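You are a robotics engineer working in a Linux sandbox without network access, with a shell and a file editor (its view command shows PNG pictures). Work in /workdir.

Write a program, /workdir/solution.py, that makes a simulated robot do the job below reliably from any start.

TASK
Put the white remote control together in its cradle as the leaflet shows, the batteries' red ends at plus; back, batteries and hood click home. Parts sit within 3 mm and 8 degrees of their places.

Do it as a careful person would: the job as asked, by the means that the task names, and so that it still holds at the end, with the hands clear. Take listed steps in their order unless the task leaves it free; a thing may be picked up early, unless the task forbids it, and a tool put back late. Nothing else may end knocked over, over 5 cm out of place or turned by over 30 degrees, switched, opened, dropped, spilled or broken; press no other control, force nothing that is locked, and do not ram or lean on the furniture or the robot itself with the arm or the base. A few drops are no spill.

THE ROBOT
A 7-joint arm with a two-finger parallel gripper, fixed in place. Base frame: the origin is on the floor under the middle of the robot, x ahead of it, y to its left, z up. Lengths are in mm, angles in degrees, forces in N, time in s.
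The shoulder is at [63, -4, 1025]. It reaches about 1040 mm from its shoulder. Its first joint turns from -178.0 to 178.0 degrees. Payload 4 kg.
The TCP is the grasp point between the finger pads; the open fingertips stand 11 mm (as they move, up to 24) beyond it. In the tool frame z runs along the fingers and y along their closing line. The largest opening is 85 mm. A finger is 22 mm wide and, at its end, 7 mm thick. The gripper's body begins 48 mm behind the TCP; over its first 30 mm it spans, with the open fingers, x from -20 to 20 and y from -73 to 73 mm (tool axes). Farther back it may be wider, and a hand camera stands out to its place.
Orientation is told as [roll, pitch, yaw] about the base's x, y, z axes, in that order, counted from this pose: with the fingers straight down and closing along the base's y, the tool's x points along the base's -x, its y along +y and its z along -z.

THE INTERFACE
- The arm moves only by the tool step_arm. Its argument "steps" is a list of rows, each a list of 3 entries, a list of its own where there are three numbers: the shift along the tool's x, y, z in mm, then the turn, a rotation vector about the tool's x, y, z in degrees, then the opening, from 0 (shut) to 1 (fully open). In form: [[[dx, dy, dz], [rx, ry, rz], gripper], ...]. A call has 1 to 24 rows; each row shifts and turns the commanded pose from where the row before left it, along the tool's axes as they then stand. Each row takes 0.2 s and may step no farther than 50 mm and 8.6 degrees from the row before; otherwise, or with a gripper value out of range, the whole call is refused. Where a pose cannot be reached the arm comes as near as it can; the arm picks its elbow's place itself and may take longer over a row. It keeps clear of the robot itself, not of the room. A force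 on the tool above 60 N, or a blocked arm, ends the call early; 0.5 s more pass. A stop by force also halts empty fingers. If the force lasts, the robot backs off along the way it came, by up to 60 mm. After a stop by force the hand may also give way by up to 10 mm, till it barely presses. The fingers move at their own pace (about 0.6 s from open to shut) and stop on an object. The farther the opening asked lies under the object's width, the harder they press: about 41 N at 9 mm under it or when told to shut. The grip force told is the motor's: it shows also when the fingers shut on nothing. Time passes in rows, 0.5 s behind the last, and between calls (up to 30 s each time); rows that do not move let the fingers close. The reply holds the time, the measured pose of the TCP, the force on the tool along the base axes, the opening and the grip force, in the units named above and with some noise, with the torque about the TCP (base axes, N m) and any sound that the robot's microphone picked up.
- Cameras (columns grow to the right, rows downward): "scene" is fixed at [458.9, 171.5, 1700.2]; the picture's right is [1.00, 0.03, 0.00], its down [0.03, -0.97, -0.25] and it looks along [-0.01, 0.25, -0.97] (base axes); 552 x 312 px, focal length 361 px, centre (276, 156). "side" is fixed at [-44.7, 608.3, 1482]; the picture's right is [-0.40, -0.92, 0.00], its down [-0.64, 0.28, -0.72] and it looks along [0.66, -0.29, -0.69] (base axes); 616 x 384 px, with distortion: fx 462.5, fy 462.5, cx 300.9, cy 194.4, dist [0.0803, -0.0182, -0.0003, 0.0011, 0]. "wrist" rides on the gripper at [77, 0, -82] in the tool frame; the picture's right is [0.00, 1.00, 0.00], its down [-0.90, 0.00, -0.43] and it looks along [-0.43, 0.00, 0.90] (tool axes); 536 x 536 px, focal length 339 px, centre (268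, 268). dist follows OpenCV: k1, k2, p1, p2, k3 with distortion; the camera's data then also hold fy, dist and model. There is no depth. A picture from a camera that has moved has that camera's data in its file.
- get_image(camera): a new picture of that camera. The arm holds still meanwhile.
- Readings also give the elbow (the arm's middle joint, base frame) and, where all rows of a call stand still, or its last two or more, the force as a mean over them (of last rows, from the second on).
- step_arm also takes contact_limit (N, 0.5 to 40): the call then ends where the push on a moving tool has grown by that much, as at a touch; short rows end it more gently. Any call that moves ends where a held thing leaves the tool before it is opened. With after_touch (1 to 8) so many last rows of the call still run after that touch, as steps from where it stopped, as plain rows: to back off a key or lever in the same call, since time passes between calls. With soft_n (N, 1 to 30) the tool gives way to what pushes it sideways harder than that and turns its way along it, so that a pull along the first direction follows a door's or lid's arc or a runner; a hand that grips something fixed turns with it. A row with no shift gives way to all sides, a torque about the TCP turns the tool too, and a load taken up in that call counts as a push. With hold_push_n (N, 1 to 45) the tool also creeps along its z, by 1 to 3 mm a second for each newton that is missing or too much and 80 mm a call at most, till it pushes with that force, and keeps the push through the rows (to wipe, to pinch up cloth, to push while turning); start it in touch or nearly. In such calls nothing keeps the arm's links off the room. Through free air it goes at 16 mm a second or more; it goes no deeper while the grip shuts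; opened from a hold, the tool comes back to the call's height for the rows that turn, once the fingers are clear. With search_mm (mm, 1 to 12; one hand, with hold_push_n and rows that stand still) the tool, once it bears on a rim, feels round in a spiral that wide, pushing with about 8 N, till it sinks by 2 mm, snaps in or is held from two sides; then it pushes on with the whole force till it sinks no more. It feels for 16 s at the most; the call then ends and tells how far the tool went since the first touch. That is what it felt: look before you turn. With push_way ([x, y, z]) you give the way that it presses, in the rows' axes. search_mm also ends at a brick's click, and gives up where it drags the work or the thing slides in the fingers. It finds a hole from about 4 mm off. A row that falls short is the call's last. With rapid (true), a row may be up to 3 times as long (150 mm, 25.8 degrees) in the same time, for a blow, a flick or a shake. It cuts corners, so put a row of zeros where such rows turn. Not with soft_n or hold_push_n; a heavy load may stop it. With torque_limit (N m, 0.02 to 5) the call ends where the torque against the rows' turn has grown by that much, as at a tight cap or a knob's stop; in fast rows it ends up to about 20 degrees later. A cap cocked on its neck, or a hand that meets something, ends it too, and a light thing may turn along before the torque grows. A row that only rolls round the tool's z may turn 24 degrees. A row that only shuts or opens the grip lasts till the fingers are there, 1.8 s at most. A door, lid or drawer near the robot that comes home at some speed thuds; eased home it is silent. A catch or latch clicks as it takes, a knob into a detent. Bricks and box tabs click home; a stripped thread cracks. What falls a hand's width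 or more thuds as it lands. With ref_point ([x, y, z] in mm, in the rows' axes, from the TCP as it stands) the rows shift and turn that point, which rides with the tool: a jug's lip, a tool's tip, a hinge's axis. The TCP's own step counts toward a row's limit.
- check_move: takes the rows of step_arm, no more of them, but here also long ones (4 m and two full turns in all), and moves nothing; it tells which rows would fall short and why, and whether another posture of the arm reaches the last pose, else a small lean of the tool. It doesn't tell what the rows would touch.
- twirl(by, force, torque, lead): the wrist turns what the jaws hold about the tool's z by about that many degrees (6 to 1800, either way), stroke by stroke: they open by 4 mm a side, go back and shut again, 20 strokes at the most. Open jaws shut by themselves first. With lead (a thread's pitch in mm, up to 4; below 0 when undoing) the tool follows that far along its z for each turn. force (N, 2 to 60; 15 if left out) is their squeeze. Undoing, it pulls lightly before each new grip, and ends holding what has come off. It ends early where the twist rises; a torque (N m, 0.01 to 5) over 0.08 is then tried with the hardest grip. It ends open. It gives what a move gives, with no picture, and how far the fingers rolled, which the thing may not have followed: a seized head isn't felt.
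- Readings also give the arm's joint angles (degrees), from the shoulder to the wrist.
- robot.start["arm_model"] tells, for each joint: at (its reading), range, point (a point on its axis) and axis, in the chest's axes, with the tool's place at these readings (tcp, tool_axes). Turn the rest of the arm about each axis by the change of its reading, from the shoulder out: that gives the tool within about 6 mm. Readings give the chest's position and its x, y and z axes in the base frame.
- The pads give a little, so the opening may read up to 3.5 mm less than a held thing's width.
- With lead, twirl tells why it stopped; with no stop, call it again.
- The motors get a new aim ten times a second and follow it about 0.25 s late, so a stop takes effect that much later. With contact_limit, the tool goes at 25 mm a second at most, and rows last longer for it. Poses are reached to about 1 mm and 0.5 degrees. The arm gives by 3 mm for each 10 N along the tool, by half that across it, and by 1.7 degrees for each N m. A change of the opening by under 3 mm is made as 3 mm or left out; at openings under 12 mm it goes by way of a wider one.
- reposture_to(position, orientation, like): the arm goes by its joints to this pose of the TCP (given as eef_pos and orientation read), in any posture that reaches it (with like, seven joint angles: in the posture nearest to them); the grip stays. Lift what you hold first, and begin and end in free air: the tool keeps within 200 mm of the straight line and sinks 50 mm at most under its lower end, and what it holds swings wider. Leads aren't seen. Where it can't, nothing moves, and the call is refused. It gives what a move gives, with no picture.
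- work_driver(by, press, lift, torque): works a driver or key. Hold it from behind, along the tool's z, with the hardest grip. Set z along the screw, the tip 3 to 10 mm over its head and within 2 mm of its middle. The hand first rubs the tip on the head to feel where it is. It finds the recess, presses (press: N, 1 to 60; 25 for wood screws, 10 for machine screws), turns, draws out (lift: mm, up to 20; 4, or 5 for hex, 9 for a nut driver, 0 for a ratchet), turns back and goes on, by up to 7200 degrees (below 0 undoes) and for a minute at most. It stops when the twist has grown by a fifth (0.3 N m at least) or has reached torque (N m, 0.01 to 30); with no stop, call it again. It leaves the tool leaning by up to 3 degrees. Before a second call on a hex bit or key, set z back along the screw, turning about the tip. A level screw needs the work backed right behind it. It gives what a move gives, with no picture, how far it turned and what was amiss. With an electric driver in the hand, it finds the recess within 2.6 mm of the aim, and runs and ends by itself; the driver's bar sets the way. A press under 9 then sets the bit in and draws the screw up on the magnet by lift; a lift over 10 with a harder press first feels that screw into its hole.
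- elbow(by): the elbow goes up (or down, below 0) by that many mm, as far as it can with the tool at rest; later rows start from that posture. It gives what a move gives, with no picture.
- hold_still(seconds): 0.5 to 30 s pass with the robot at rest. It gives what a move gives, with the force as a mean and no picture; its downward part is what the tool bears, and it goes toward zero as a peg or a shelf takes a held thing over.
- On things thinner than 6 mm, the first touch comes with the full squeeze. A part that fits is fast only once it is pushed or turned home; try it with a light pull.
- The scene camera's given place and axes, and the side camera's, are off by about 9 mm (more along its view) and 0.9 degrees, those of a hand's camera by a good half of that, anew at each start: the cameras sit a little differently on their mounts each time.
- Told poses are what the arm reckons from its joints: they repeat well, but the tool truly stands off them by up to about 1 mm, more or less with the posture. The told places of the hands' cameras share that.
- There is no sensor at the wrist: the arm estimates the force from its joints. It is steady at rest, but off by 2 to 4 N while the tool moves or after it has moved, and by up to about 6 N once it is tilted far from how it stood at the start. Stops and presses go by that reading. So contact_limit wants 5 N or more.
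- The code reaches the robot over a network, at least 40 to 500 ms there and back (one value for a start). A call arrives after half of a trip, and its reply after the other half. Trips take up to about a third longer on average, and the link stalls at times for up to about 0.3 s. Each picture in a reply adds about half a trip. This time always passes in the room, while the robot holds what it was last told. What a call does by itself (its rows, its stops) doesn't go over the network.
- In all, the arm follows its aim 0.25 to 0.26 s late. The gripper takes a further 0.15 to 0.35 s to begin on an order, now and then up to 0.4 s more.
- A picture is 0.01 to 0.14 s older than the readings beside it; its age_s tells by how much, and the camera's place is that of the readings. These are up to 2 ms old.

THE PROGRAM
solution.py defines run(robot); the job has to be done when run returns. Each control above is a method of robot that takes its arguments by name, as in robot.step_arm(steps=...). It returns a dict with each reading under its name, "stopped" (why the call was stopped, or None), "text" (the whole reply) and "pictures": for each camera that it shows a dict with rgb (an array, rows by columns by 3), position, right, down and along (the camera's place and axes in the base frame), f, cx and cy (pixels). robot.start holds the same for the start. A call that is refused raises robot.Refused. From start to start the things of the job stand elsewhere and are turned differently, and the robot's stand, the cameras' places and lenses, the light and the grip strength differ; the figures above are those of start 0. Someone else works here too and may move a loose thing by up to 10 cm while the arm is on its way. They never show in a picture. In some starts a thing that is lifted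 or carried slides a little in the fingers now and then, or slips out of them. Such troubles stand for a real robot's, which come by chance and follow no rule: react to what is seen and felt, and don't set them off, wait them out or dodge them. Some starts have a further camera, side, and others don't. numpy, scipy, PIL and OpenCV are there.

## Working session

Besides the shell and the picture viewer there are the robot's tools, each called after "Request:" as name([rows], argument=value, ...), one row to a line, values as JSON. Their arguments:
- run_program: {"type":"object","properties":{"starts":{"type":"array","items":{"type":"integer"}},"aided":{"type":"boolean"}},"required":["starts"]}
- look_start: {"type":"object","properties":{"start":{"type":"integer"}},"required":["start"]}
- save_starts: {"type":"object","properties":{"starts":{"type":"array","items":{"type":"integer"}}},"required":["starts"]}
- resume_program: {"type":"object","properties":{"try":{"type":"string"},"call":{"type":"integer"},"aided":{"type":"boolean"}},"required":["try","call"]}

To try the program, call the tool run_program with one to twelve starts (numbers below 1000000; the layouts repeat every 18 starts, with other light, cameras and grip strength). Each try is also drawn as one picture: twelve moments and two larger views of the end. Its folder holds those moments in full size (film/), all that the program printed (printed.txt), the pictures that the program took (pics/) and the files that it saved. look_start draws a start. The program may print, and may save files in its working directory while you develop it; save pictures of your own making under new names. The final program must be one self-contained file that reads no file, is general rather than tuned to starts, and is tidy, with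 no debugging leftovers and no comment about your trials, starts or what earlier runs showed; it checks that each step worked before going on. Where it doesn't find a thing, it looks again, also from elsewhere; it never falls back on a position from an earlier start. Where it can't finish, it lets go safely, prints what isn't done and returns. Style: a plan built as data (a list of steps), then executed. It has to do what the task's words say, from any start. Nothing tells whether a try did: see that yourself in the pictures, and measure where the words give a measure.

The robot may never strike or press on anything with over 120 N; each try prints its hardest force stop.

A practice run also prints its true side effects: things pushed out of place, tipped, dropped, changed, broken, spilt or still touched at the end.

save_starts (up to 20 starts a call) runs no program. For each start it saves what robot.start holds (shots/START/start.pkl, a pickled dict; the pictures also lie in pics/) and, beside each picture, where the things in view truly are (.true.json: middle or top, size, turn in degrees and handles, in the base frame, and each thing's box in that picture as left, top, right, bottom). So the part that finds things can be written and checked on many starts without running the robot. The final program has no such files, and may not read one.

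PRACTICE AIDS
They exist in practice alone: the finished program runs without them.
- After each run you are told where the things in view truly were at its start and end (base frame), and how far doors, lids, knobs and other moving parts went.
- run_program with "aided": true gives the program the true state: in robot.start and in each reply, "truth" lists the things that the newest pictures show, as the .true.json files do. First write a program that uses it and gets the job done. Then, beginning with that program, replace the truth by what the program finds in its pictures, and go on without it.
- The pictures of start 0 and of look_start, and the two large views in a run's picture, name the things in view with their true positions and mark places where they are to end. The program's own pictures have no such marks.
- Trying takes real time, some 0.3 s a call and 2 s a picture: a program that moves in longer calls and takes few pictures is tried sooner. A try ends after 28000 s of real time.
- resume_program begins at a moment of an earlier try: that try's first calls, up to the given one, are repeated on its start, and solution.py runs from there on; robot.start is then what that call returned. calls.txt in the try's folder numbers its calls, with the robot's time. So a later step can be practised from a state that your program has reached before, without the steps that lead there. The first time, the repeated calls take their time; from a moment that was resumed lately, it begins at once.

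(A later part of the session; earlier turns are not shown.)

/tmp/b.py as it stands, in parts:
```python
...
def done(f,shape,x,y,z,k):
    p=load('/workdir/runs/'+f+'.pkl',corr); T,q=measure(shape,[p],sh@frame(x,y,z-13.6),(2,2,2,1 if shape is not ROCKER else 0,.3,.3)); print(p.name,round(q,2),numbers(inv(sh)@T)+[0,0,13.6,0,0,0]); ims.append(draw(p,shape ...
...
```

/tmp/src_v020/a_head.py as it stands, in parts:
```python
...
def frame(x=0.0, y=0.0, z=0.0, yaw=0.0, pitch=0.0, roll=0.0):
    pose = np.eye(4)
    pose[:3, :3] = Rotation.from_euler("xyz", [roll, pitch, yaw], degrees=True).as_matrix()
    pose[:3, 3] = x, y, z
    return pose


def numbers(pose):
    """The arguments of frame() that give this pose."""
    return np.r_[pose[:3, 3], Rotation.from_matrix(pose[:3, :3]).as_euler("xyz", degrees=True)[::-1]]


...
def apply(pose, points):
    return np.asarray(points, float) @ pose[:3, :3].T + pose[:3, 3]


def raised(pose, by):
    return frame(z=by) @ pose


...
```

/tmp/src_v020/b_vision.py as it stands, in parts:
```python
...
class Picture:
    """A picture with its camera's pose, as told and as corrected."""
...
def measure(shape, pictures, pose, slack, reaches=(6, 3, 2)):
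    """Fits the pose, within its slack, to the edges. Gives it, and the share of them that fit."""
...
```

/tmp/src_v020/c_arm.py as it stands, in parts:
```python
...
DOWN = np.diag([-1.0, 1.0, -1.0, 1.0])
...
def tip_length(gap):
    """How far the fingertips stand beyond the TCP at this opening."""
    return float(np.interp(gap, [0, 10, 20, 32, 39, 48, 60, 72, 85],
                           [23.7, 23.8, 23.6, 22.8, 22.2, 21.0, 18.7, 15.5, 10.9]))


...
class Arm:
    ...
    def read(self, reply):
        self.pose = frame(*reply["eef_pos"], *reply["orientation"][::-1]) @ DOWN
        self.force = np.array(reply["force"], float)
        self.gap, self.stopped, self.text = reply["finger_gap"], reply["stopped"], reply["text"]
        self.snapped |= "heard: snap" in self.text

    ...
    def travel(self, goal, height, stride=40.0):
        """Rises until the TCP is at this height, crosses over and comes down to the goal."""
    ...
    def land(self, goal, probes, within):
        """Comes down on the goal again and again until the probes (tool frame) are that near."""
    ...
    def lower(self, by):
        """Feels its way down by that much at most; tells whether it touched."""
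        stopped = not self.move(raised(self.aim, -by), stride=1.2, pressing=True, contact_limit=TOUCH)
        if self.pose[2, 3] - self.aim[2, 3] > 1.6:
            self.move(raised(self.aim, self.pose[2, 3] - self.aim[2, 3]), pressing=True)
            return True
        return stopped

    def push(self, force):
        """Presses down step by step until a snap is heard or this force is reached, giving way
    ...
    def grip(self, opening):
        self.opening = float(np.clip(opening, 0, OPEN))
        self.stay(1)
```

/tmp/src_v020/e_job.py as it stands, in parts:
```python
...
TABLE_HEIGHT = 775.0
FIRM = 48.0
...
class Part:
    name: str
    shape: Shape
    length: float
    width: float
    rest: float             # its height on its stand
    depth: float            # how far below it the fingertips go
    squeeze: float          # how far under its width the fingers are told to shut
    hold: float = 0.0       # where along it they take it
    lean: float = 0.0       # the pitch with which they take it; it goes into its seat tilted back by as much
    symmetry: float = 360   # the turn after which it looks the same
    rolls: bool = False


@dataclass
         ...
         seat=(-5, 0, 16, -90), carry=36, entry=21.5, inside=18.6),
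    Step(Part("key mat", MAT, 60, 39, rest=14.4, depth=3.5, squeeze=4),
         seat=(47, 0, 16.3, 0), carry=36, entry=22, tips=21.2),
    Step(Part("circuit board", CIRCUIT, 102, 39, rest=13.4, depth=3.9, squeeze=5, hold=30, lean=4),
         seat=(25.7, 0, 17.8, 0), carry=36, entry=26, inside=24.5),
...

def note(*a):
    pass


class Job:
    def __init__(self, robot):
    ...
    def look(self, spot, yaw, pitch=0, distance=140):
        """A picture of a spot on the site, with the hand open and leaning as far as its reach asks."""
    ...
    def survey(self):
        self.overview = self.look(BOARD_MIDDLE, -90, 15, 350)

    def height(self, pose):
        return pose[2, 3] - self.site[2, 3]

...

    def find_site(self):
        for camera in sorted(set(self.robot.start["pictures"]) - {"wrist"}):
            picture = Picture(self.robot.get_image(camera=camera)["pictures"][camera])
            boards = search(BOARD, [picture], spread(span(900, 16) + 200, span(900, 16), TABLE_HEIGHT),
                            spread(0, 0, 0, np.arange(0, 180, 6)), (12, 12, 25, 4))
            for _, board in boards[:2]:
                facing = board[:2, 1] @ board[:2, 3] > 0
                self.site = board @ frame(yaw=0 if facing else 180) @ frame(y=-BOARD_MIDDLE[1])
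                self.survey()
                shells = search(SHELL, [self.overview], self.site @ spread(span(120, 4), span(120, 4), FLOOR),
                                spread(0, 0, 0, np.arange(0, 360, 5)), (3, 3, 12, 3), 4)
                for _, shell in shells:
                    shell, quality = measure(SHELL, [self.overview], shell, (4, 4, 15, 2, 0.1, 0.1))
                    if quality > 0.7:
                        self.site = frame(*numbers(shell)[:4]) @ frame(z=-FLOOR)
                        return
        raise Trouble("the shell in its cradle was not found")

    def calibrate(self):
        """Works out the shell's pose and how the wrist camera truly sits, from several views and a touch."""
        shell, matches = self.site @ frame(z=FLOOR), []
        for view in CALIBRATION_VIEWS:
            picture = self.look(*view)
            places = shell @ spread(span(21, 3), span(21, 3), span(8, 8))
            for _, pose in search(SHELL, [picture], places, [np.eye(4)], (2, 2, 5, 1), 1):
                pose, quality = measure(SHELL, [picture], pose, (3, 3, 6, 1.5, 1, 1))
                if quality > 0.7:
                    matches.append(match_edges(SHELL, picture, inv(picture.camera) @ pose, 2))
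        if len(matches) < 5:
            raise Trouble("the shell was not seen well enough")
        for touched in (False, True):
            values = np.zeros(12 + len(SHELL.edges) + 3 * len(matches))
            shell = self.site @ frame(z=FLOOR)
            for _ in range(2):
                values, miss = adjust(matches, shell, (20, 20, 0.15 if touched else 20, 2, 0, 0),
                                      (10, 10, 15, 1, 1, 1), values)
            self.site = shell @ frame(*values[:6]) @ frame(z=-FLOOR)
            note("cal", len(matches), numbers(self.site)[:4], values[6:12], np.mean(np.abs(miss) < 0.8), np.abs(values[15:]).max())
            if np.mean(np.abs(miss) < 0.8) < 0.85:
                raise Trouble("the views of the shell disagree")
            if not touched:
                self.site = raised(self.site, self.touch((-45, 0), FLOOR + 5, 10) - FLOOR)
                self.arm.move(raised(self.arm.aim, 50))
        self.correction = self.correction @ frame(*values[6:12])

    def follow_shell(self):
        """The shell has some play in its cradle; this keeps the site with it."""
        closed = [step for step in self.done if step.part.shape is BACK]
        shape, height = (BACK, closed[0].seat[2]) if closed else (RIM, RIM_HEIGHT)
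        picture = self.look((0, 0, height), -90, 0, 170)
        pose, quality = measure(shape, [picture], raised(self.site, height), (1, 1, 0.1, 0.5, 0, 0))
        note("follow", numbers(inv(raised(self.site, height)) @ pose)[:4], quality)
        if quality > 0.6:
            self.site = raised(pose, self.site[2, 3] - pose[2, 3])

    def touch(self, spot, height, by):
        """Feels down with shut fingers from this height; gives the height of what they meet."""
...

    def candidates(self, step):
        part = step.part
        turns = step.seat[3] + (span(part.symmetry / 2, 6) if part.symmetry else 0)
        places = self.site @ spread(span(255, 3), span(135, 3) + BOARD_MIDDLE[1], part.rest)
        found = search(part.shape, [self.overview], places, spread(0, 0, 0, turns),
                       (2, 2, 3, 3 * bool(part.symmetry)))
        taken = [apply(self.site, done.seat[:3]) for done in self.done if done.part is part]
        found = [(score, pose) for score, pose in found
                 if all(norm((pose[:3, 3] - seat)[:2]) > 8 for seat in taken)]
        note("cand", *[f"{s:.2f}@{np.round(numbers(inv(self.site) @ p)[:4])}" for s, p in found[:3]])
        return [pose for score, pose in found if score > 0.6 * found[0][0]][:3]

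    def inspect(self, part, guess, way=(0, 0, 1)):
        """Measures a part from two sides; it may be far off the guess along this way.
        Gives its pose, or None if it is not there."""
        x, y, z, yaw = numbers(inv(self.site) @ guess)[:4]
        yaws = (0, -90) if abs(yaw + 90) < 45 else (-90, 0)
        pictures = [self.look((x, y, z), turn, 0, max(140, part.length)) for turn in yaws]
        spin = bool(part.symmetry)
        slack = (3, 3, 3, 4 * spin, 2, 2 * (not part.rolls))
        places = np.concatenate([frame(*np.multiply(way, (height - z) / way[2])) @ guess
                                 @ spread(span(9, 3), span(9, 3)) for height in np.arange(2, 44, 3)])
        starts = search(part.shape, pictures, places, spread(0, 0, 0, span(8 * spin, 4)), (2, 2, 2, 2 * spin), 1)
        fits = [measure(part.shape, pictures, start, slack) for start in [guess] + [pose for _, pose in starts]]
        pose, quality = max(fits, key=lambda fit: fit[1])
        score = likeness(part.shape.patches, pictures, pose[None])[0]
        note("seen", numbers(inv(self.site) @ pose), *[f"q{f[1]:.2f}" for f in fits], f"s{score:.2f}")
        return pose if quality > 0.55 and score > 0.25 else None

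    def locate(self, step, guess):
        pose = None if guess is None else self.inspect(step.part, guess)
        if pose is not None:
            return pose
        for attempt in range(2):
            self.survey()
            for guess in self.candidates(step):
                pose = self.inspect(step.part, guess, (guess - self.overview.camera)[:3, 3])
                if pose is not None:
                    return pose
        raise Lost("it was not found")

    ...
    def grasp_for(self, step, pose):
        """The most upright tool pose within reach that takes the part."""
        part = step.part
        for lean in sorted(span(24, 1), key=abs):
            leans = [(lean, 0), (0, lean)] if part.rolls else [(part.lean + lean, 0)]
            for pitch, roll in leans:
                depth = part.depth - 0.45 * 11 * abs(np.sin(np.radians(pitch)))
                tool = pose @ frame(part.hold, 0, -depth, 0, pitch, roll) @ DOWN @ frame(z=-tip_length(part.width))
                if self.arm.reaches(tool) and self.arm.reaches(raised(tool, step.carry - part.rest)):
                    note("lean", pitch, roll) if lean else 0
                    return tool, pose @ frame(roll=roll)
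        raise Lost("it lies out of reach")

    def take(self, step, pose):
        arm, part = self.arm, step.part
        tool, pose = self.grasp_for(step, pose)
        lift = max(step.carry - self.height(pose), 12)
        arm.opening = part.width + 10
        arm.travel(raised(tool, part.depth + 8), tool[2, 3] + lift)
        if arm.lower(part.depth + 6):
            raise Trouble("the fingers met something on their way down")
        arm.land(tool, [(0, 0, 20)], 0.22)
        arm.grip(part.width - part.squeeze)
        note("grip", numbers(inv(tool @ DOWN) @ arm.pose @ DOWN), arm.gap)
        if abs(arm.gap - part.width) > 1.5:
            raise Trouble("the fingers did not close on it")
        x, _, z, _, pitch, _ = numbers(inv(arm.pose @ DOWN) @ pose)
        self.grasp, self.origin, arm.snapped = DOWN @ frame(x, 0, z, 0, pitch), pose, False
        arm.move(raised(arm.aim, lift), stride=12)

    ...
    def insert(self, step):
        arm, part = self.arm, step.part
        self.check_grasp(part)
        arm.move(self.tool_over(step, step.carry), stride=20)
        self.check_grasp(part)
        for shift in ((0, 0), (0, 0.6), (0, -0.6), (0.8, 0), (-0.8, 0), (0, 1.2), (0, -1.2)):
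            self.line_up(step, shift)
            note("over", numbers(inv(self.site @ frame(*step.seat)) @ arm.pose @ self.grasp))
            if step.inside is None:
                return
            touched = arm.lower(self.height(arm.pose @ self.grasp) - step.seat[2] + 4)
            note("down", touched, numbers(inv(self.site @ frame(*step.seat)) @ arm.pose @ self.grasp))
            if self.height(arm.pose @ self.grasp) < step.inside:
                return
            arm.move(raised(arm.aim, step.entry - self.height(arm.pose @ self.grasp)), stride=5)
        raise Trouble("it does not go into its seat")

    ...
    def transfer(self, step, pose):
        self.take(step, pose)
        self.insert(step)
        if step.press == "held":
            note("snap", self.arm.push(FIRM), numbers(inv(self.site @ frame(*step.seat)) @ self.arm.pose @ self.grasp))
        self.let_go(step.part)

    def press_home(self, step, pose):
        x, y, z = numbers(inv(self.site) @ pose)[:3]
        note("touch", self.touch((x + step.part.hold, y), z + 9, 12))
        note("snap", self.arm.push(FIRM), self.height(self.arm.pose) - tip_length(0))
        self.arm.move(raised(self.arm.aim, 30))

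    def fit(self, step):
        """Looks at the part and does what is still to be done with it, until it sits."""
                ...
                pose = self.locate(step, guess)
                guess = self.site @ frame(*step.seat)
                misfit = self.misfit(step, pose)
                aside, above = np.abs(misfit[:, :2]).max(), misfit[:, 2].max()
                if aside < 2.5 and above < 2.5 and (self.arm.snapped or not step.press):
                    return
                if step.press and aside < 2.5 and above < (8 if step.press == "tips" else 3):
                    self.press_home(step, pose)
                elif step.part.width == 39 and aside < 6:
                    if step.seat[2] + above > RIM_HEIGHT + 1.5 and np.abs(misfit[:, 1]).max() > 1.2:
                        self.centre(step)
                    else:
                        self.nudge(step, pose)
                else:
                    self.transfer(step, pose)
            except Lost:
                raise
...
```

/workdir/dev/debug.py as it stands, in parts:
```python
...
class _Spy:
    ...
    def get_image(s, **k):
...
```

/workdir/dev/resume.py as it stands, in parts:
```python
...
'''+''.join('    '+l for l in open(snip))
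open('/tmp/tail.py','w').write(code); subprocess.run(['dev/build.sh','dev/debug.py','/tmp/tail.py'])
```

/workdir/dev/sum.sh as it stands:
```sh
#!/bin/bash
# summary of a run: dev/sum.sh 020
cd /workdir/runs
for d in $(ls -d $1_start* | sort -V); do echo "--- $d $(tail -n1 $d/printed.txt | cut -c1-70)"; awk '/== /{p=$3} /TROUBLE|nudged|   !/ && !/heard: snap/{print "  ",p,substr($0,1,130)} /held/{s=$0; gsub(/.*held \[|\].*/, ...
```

View /tmp/m.png

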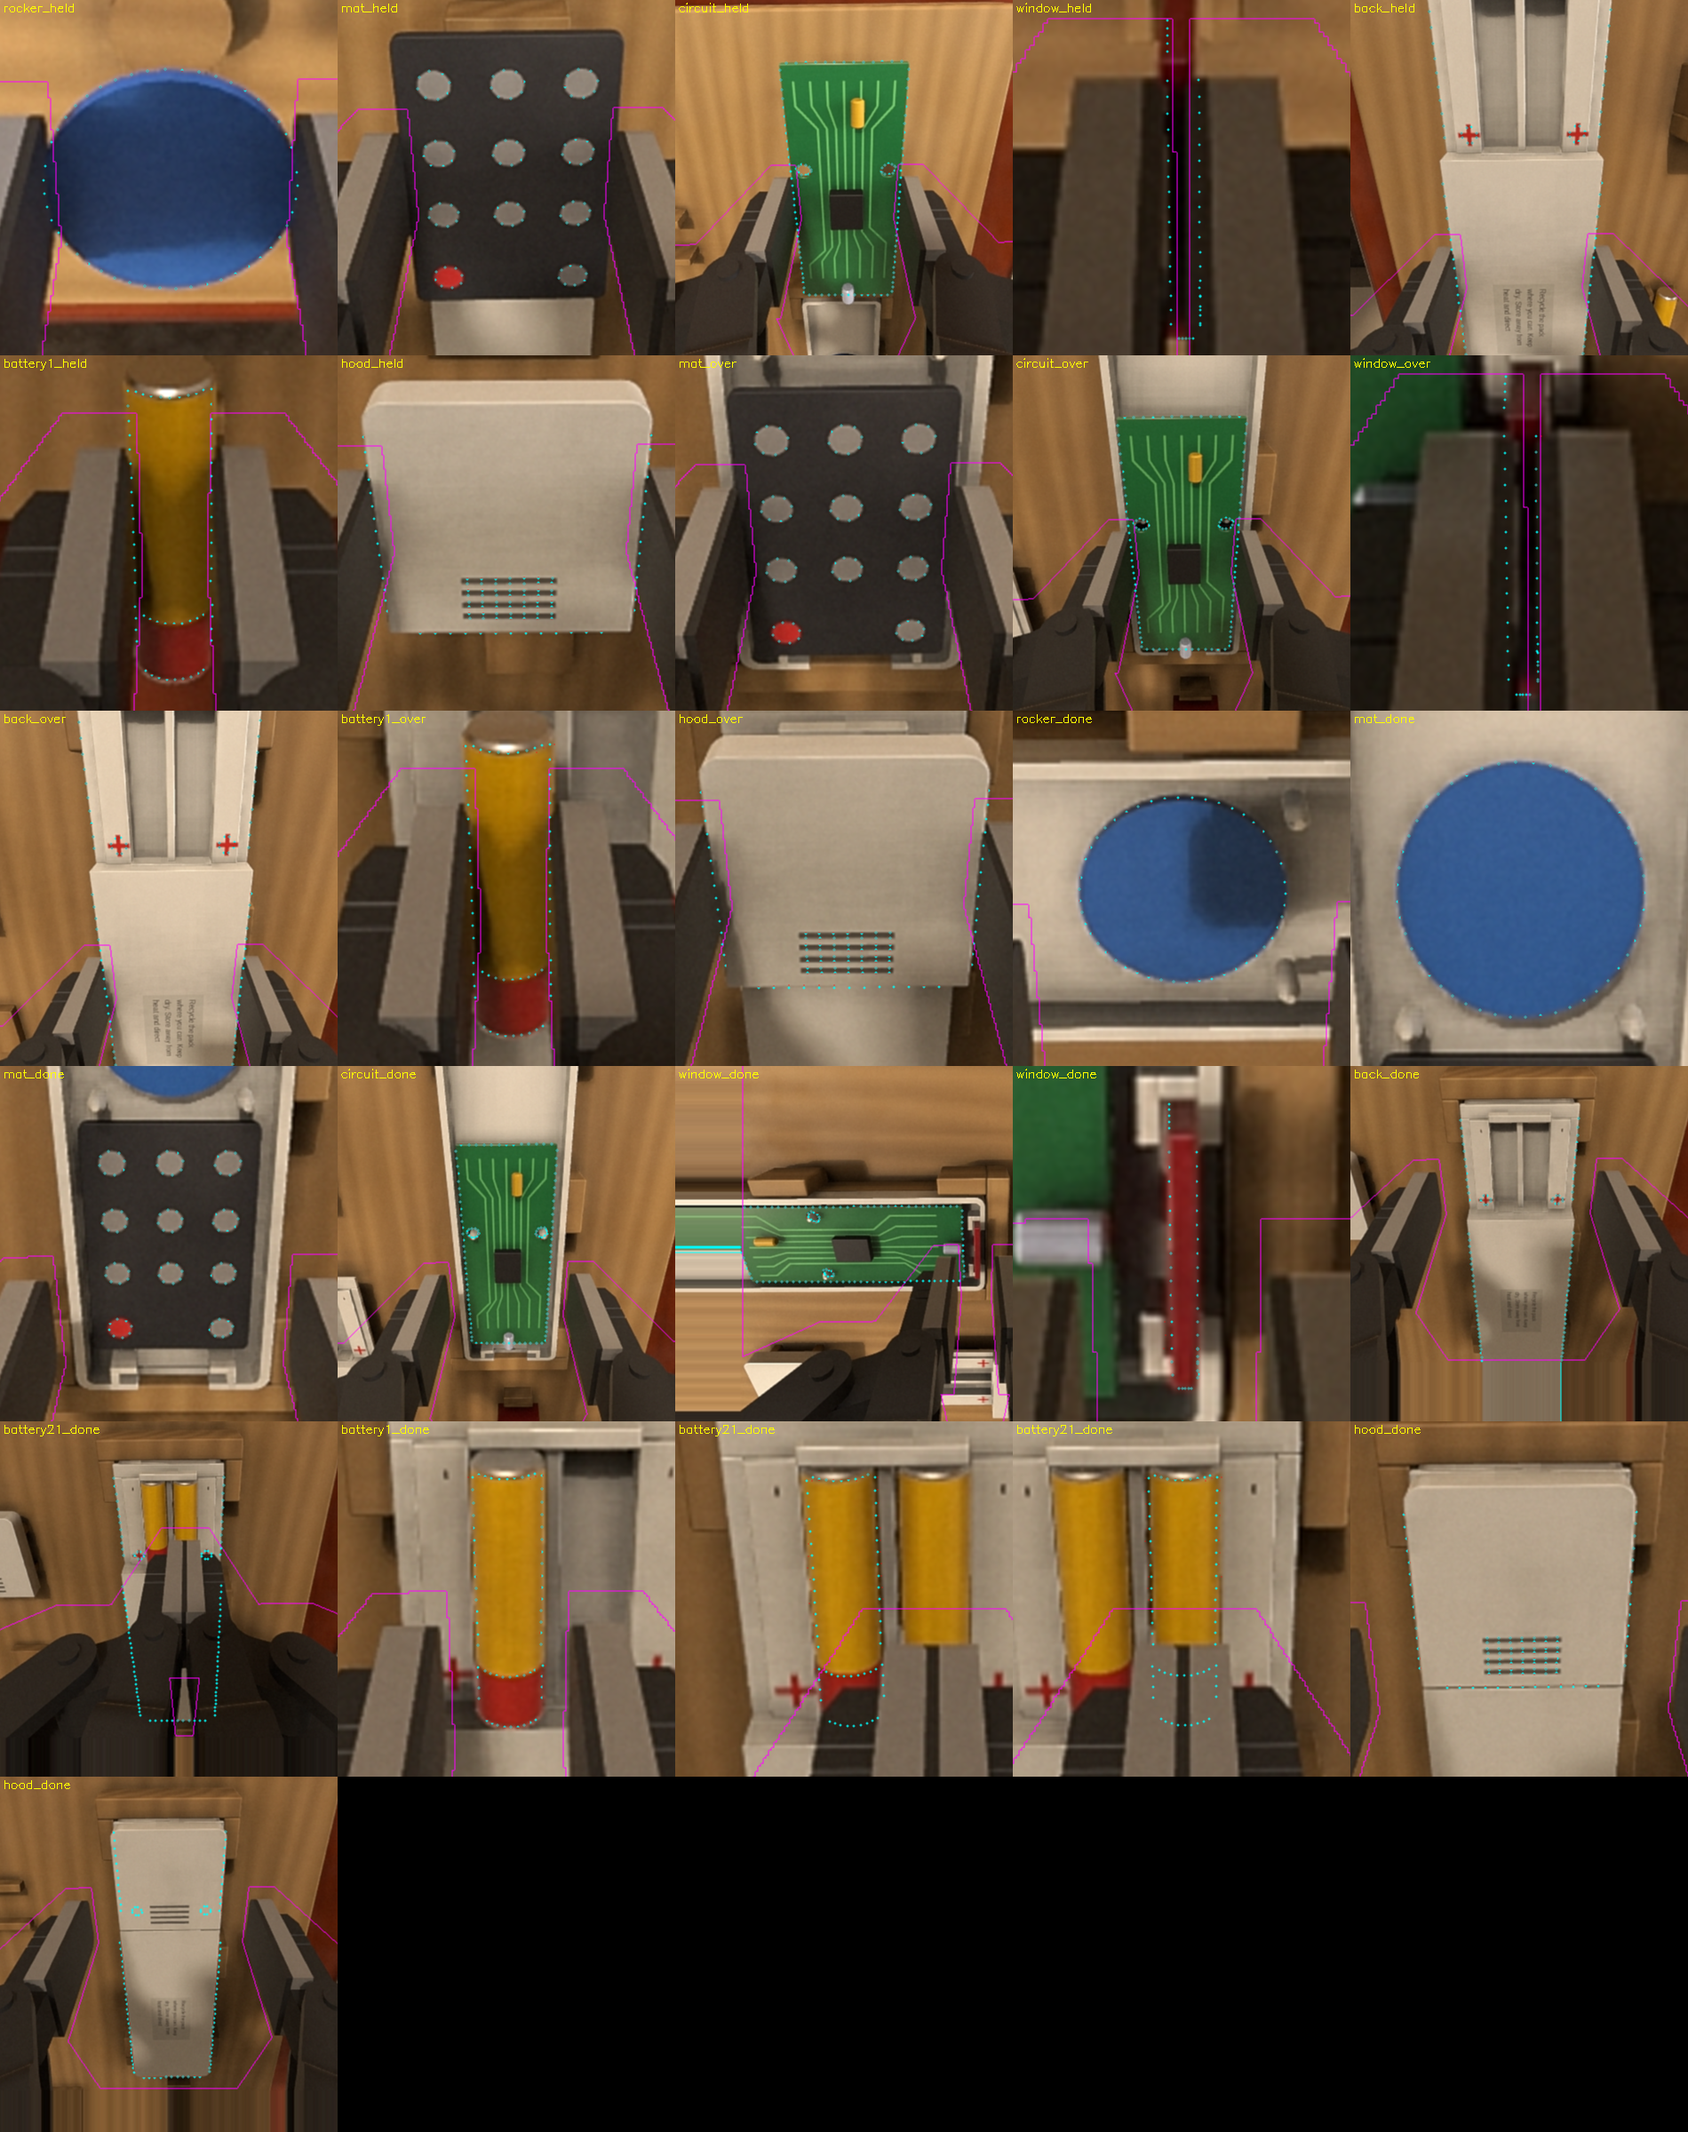

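```bash
cd /workdir && dev/sum.sh 018; dev/sum.sh 014; dev/sum.sh 019; sed -n '/== rocker/,/== key/p' runs/020_start10/log.txt | grep -v 'T [bgrywft][rlehi]' | cut -c1-150 | head -30; sed -n '/== circuit/,/== window/p' runs/020_start9/log.txt | cut -c1-150
```

```text
--- 018_start0 Stopped: the fingers felt nothing where they should. Not done: rocker,
--- 018_start2 Stopped: the fingers felt nothing where they should. Not done: battery
--- 018_start3 The remote control is put together.
--- 018_start6 Stopped: it does not sit in its place. Not done: hood
--- 018_start7 The remote control is put together.
--- 018_start8 Stopped: it does not sit in its place. Not done: circuit board, window
--- 018_start9 Stopped: the part slipped out of the fingers. Not done: key mat, circu
   key [99|127]    ! stopped in row 2: the held thing left the tool; the commanded pose is now the measured one [-1.7, -0.4, 1.6]
--- 018_start10 Stopped: the fingers did not close on it. Not done: key mat, circuit b
--- 018_start11 The remote control is put together.
--- 018_start12 Stopped: the fingers felt nothing where they should. Not done: battery
--- 018_start13 The remote control is put together.
   rocker [53|70] held [ 0.1  -0.05 -0.15  0.   -1.6   0.01] q0.97 q0.95 q0.97
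--- 018_start14 The remote control is put together.
--- 014_start1 Stopped: it does not sit in its place. Not done: key mat, circuit boar
--- 014_start4 The remote control is put together.
--- 014_start5 Stopped: it does not sit in its place. Not done: key mat, circuit boar
--- 019_start8 
[30|45] == rocker
[33|50]       T round blue rocker [-209.3 -105.6    9.9] yaw -0.10 tilt 0 [ 6.9 12.9]
[33|50]       T back shell [ 125.9 -100.4   11.9] yaw -0.10 tilt 0 [ 4.9 18.9]
[33|50] follow [ 0.14  0.06 -0.01  0.04] 1.00
[36|53] cand 0.87@[-207. -104.   17.  -90.] 0.87@[-215. -107.    4.  -90.] 0.83@[-214. -106.    7.  -90.]
[42|63] seen [-210.13 -104.85   14.87  -90.      0.14   -0.57] q1.00 q1.00 s1.00
[55|82] grip [-0.22 -0.31  1.16  0.09  0.05 -0.43] 31.90
[58|84]       T round blue rocker [-210.2 -104.8   29.9] yaw -0.10 tilt 1 [26.9 33.9]
[58|84] held [-0.62 -0.1  -0.32  0.   -0.87  0.02] q0.97 q0.95 q0.95
[59|86]    ! stopped in row 3: the held thing left the tool; the commanded pose is now the measured one [-1.4, -1.1, -1.0]
[59|86] TROUBLE the part slipped out of the fingers
[64|92]       T round blue rocker [-178.5 -129.6    1.9] yaw -88.10 tilt 0 [-1.1  4.9]
[64|92] cand 0.88@[-176. -127.   11.  -90.] 0.87@[-179. -129.    5.  -90.] 0.81@[-170. -123.   24.  -90.]
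[73|106] seen [-179.06 -129.1     6.13  -90.      0.97    0.01] q1.00 q1.00 s1.00
[84|122] grip [ 0.02  0.67 -1.   -0.01 -0.27 -0.01] 31.90
[87|125]       T round blue rocker [-177.8 -128.9   32.9] yaw -88.10 tilt 0 [28.9 35.9]
[87|125] held [-0.04 -0.15 -0.12  0.   -1.3  -0.03] q1.00 q1.00 q0.97
[90|130]       T round blue rocker [-3.6 -0.6 30.9] yaw -88.10 tilt 1 [27.9 34.9]
[90|130] held [ 0.15 -0.02 -0.3   0.   -0.51  0.03] q0.87 q0.87 q0.92
[106|149]       T round blue rocker [-4.3  0.1 17.9] yaw -88.10 tilt 1 [13.9 21.9]
[106|149] held [ 0.13 -0.02 -0.17  0.   -0.33 -0.01] q0.82 q0.10 q0.18
[106|149] over [ 0.01 -0.09  5.46 -0.   -0.57 -0.2 ]
[107|152] down True [-0.24 -0.49  2.25 -0.01 -0.67 -0.1 ]
[113|161]       T round blue rocker [-4.3  0.1 11.9] yaw -88.10 tilt 0 [ 8.9 14.9]
[116|166] seen [ -5.17   0.66  16.49 -90.     1.38  -0.68] q1.00 q1.00 s1.00
[116|166] == key mat
[143|180] == circuit board
[146|184] follow [ 0.04 -0.22  0.03 -0.04] 1.00
[149|188] cand 0.69@[-184.    5.   14.   -0.] 0.50@[-184.    5.   15. -180.] 0.41@[-223.    5.   15.   -0.]
[157|199] seen [-184.9     5.08   13.52    0.11    0.01   -0.3 ] q0.97 q0.97 s0.98
[162|207] grip [ 0.22 -0.01  0.09 -0.01  0.09  0.01] 39.30
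[165|209]       T green circuit board [-184.7    4.6   37.6] yaw -0.00 tilt 0 [34.6 40.6]
[165|209] held [-0.41 -0.05  0.25  0.42  0.12  0.05] q0.95 q0.94 q0.47
[168|213]       T green circuit board [26.  -1.1 34.6] yaw -1.00 tilt 8 [24.6 45.6]
[168|213] held [-0.12  0.16 -1.78 -0.24 -3.26  0.06] q0.96 q0.50 q0.45
[177|222]       T green circuit board [25.3 -0.4 26.6] yaw -0.00 tilt 5 [18.6 33.6]
[177|222] held [ 0.16 -0.06 -0.54  0.05  0.03  0.05] q0.97 q0.90 q0.45
[188|234] held [-0.01  0.02 -0.01  0.03  0.12 -0.02] q0.97 q0.46 q0.45
[188|234] over [ 0.1  -0.02  8.45  0.15 -3.89 -0.06]
[189|236] down True [-0.11  0.33  4.75  0.15 -3.89 -0.06]
[194|243]       T green circuit board [26.   0.3 19.6] yaw -0.00 tilt 0 [15.6 22.6]
[197|248] seen [26.15  0.14 17.81 -0.06  0.09 -0.37] q0.95 q0.95 s0.93
[197|248] == window
```

```bash
cd /workdir && for d in runs/020_start* runs/018_start* runs/014_start4; do echo "$d $(sed -n '/== back/,/== battery/p' $d/log.txt | grep -E 'down|snap T|snap F' | sed 's/^\[[0-9|]*\] //; s/True//; s/\[//' | awk '{printf "%s(%s %s %s) ",$1,$2,$3,$4}')"; done; echo; for d in runs/020_start* runs/018_start* runs/014_start4; do echo "$d $(sed -n '/== hood/,$p' $d/log.txt | grep -E 'down|snap T|snap F|heard' | sed 's/^\[[0-9|]*\] *//; s/True//; s/\[//; s/! heard: snap/H/' | awk '{printf "%s(%s %s %s) ",$1,$2,$3,$4}')"; done; cat runs/020_start0/printed.txt
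```

```text
runs/020_start0 down(0.18 0.1 1.73) snap(0.16 0.09 0.39) 
runs/020_start10 down(0.11 0.09 1.43) snap(0.35 0.52 -0.04) 
runs/020_start101 down(0.02 0.2 1.76) snap(-0.09 0.06 0.1) 
runs/020_start13 down(0.04 0.36 2.78) down(0.34 0.54 2.89) down(-0.37 -0.25 1.61) snap(-0.13 -0.35 0.24) 
runs/020_start15 down(0.18 0.45 2.64) down(0.03 1.58 1.46) snap(-0.01 0.16 0.24) 
runs/020_start16 down(-0.31 0.77 1.63) snap(-0.15 -0.16 0.51) 
runs/020_start17 down(0.03 -0.49 1.43) snap(0.31 -0.2 0.53) 
runs/020_start202 down(0.22 0.33 3.02) down(0.09 0.28 3.12) down(-0.08 -0.79 1.59) snap(0.21 -0.18 -0.11) 
runs/020_start8 down(-0.05 0.4 1.36) snap(0.1 0.26 0.36) 
runs/020_start9 down(-0.21 0.14 1.74) snap(0.57 -0.48 0.24) 
runs/018_start0 
runs/018_start10 
runs/018_start11 down(-0.35 0.51 1.61) snap(-0.11 0.36 0.19) 
runs/018_start12 down(-0.03 0.08 1.6) snap(0.01 0.35 0.31) 
runs/018_start13 down(-0.04 -0.4 1.34) snap(0.05 0.19 0.07) 
runs/018_start14 down(-0.05 0.38 1.48) snap(0.09 0.14 0.28) 
runs/018_start2 down(0.2 0.1 2.49) down(0.26 0.3 2.3) down(0.49 0.31 2.34) down(0.88 0.4 1.22) snap(0.84 0.52 -0.49) 
runs/018_start3 down(0.04 0.54 3.55) down(-0.09 0.19 1.79) snap(-0.02 -0.03 0.49) 
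runs/018_start6 down(0.36 0.43 3.5) down(0.22 0.42 1.71) snap(0.24 -0.01 0.84) 
runs/018_start7 down(0.18 0.24 1.2) snap(0.32 0.5 -0.) 
runs/018_start8 
runs/018_start9 
runs/014_start4 down(-0.44 0.35 1.16) snap(-0.09 0.14 0.06) 

runs/020_start0 down(0.13 0.69 1.21) H(-0.5, -3.4, 13.6]) snap(0.17 0.39 -0.09) 
runs/020_start10 down(-0.21 0.68 0.83) H(-1.4, -3.8, 17.5]) snap(0.44 0.64 -0.48) 
runs/020_start101 down(-0.23 0.02 1.72) H(-1.2, -2.9, 26.4]) snap(-0.07 0.06 0.12) 
runs/020_start13 down(0.32 0.71 1.16) H(-1.2, -1.7, 25.0]) snap(0.23 0.4 0.06) 
runs/020_start15 down(-0.03 0.32 1.31) H(-1.5, -4.2, 22.4]) snap(-0.1 0.36 0.21) 
runs/020_start16 down(0.14 0.79 1.32) H(-1.3, -0.5, 22.5]) snap(0.36 0.14 -0.08) 
runs/020_start17 down(0.85 0.24 0.94) H(-0.4, -1.8, 25.8]) snap(1.16 0.41 -0.16) 
runs/020_start202 down(-0.2 0.48 1.6) H(-3.1, -0.4, 21.6]) snap(-0.18 0.89 -0.1) 
runs/020_start8 down(0.07 0.71 1.35) H(-2.0, -2.4, 22.5]) snap(0.02 0.34 -0.15) 
runs/020_start9 down(-0.19 0.69 1.92) H(-1.7, -2.0, 14.0]) snap(-0.23 -0.14 0.82) 
runs/018_start0 
runs/018_start10 
runs/018_start11 down(-0.18 0.24 1.68) H(-0.4, -3.8, 14.9]) snap(0.19 0.1 0.38) 
runs/018_start12 
runs/018_start13 down(-0.07 0.86 2.05) H(-2.6, -3.0, 23.6]) snap(-0.07 0.57 0.95) 
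runs/018_start14 down(0.11 0.44 1.47) H(-2.2, -3.9, 26.9]) snap(-0.27 0.57 0.17) 
runs/018_start2 
runs/018_start3 down(False -0.05 0.57) H(-0.2, -1.8, 19.2]) snap(0.3 0.47 -0.17) 
runs/018_start6 down(0.11 0.72 1.32) H(-0.8, -1.9, 12.9]) snap(0.13 0.39 0.42) 
runs/018_start7 down(-0.05 0.29 1.37) H(-1.4, -4.8, 12.9]) snap(0.56 0.24 0.07) 
runs/018_start8 
runs/018_start9 
runs/014_start4 down(-0.17 0.31 1.51) H(-0.6, -2.9, 18.4]) snap(-0.13 -0.02 0.01) 
The remote control is put together.
```

```bash
cd /workdir && python3 - <<'E'
import re
s=open('src/e_job.py').read()
def rep(a,b,cnt=1):
    global s
    assert s.count(a)>=1,a
    s=s.replace(a,b,cnt)
rep('''    rolls: bool = False
''','''    rolls: bool = False
    flat: bool = False      # it can be dragged into its seat
''')
rep('rest=14.4, depth=3.5, squeeze=4)','rest=14.4, depth=3.5, squeeze=4, flat=True)')
rep('hold=30, lean=4)','hold=30, lean=4, flat=True)')
rep('''def note(*a):
    pass


''','')
rep('''    def find_site(self):
        for camera in sorted(set(self.robot.start["pictures"]) - {"wrist"}):
            picture = Picture(self.robot.get_image(camera=camera)["pictures"][camera])
            boards''','''    def wide_pictures(self):
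        """Pictures of the table: from the fixed cameras, then from the hand, held high here and there."""
        for camera in sorted(set(self.robot.start["pictures"]) - {"wrist"}):
            yield Picture(self.robot.get_image(camera=camera)["pictures"][camera])
        for turn in (0, 40, 80, 0, -40, -80):
            tool = frame(yaw=turn) @ frame(480, 0, TABLE_HEIGHT + 380, -30) @ DOWN
            self.arm.travel(tool, tool[2, 3])
            yield self.picture()

    def find_site(self):
        for picture in self.wide_pictures():
            boards''')
rep('''        picture = self.look((0, 0, height), -90, 0, 170)
        pose, quality = measure(shape, [picture], raised(self.site, height), (1, 1, 0.1, 0.5, 0, 0))
        note("follow", numbers(inv(raised(self.site, height)) @ pose)[:4], quality)
        if quality > 0.6:
            self.site = raised(pose, self.site[2, 3] - pose[2, 3])
''','''        for yaw in (-90, 0):
            picture = self.look((0, 0, height), yaw, 0, 170)
            pose, quality = measure(shape, [picture], raised(self.site, height), (1, 1, 0.1, 0.5, 0, 0))
            note("follow", numbers(inv(raised(self.site, height)) @ pose)[:4], quality)
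            if quality > 0.6:
                self.site = raised(pose, self.site[2, 3] - pose[2, 3])
                return
''')
rep('''    def candidates(self, step):
''','''    def fitted(self, part, pose):
        """Whether this is where such a part has been fitted already."""
        place = numbers(inv(self.site) @ pose)[:2]
        return any(done.part is part and norm((place - done.seat[:2]) / [25, 6]) < 1 for done in self.done)

    def candidates(self, step):
''')
rep('''        taken = [apply(self.site, done.seat[:3]) for done in self.done if done.part is part]
        found = [(score, pose) for score, pose in found
                 if all(norm((pose[:3, 3] - seat)[:2]) > 8 for seat in taken)]
''','''        found = [(score, pose) for score, pose in found if not self.fitted(part, pose)]
''')
rep('''        return pose if quality > 0.55 and score > 0.25 else None''','''        return pose if quality > 0.55 and score > 0.25 and not self.fitted(part, pose) else None''')
rep('for attempt in range(2):\n            self.survey()','for _ in range(2):\n            self.survey()')
rep('''note("lean", pitch, roll) if lean else 0''','''note("lean", pitch, roll) if lean else 0''')
rep('''        arm.land(tool, [(0, 0, 20)], 0.22)
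        arm.grip(part.width - part.squeeze)
        note("grip", numbers(inv(tool @ DOWN) @ arm.pose @ DOWN), arm.gap)
''','''        for _ in range(3):
            arm.land(tool, [(0, 0, 20)], 0.22)
            arm.grip(part.width - part.squeeze)
            note("grip", numbers(inv(tool @ DOWN) @ arm.pose @ DOWN), arm.gap)
            if arm.pose[2, 3] - tool[2, 3] < 0.45:
                break
            arm.grip(part.width + 10)
''')
rep('((0, 0), (0, 0.6), (0, -0.6), (0.8, 0), (-0.8, 0), (0, 1.2), (0, -1.2))','((0, 0), (0, -0.6), (0, 0.6), (0.8, 0), (-0.8, 0), (0, -1.2), (0, 1.2))')
rep('''            touched = arm.lower(self.height(arm.pose @ self.grasp) - step.seat[2] + 4)
            note("down", touched, ''','''            arm.lower(self.height(arm.pose @ self.grasp) - step.seat[2] + 4)
            note("down", True, ''')
rep('''            note("snap", self.arm.push(FIRM), numbers(inv(self.site @ frame(*step.seat)) @ self.arm.pose @ self.grasp))
''','''            self.arm.push(FIRM)
            note("snap", self.arm.snapped, numbers(inv(self.site @ frame(*step.seat)) @ self.arm.pose @ self.grasp))
''')
rep('''        note("touch", self.touch((x + step.part.hold, y), z + 9, 12))
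        note("snap", self.arm.push(FIRM), self.height(self.arm.pose) - tip_length(0))
''','''        self.touch((x + step.part.hold, y), z + 9, 12)
        note("touch", self.height(self.arm.pose) - tip_length(0))
        self.arm.push(FIRM)
        note("snap", self.arm.snapped, self.height(self.arm.pose) - tip_length(0))
''')
rep('step.part.width == 39','step.part.flat')
open('src/e_job.py','w').write(s)
d=open('dev/debug.py').read()
E
cat > dev/build.sh <<'E'
#!/bin/bash
# dev/build.sh            -> final program (note lines stripped)
# dev/build.sh extra...   -> program with dev hooks
cd /workdir
if [ $# -eq 0 ]; then cat src/a_head.py src/b_vision.py src/c_arm.py src/d_parts.py src/e_job.py | grep -v '^ *note(' > solution.py
else cat src/a_head.py src/b_vision.py src/c_arm.py src/d_parts.py src/e_job.py "$@" > solution.py; fi
python3 -c "import ast;ast.parse(open('solution.py').read())"; wc -l solution.py
E
dev/build.sh dev/debug.py
```

```text
1006 solution.py
```

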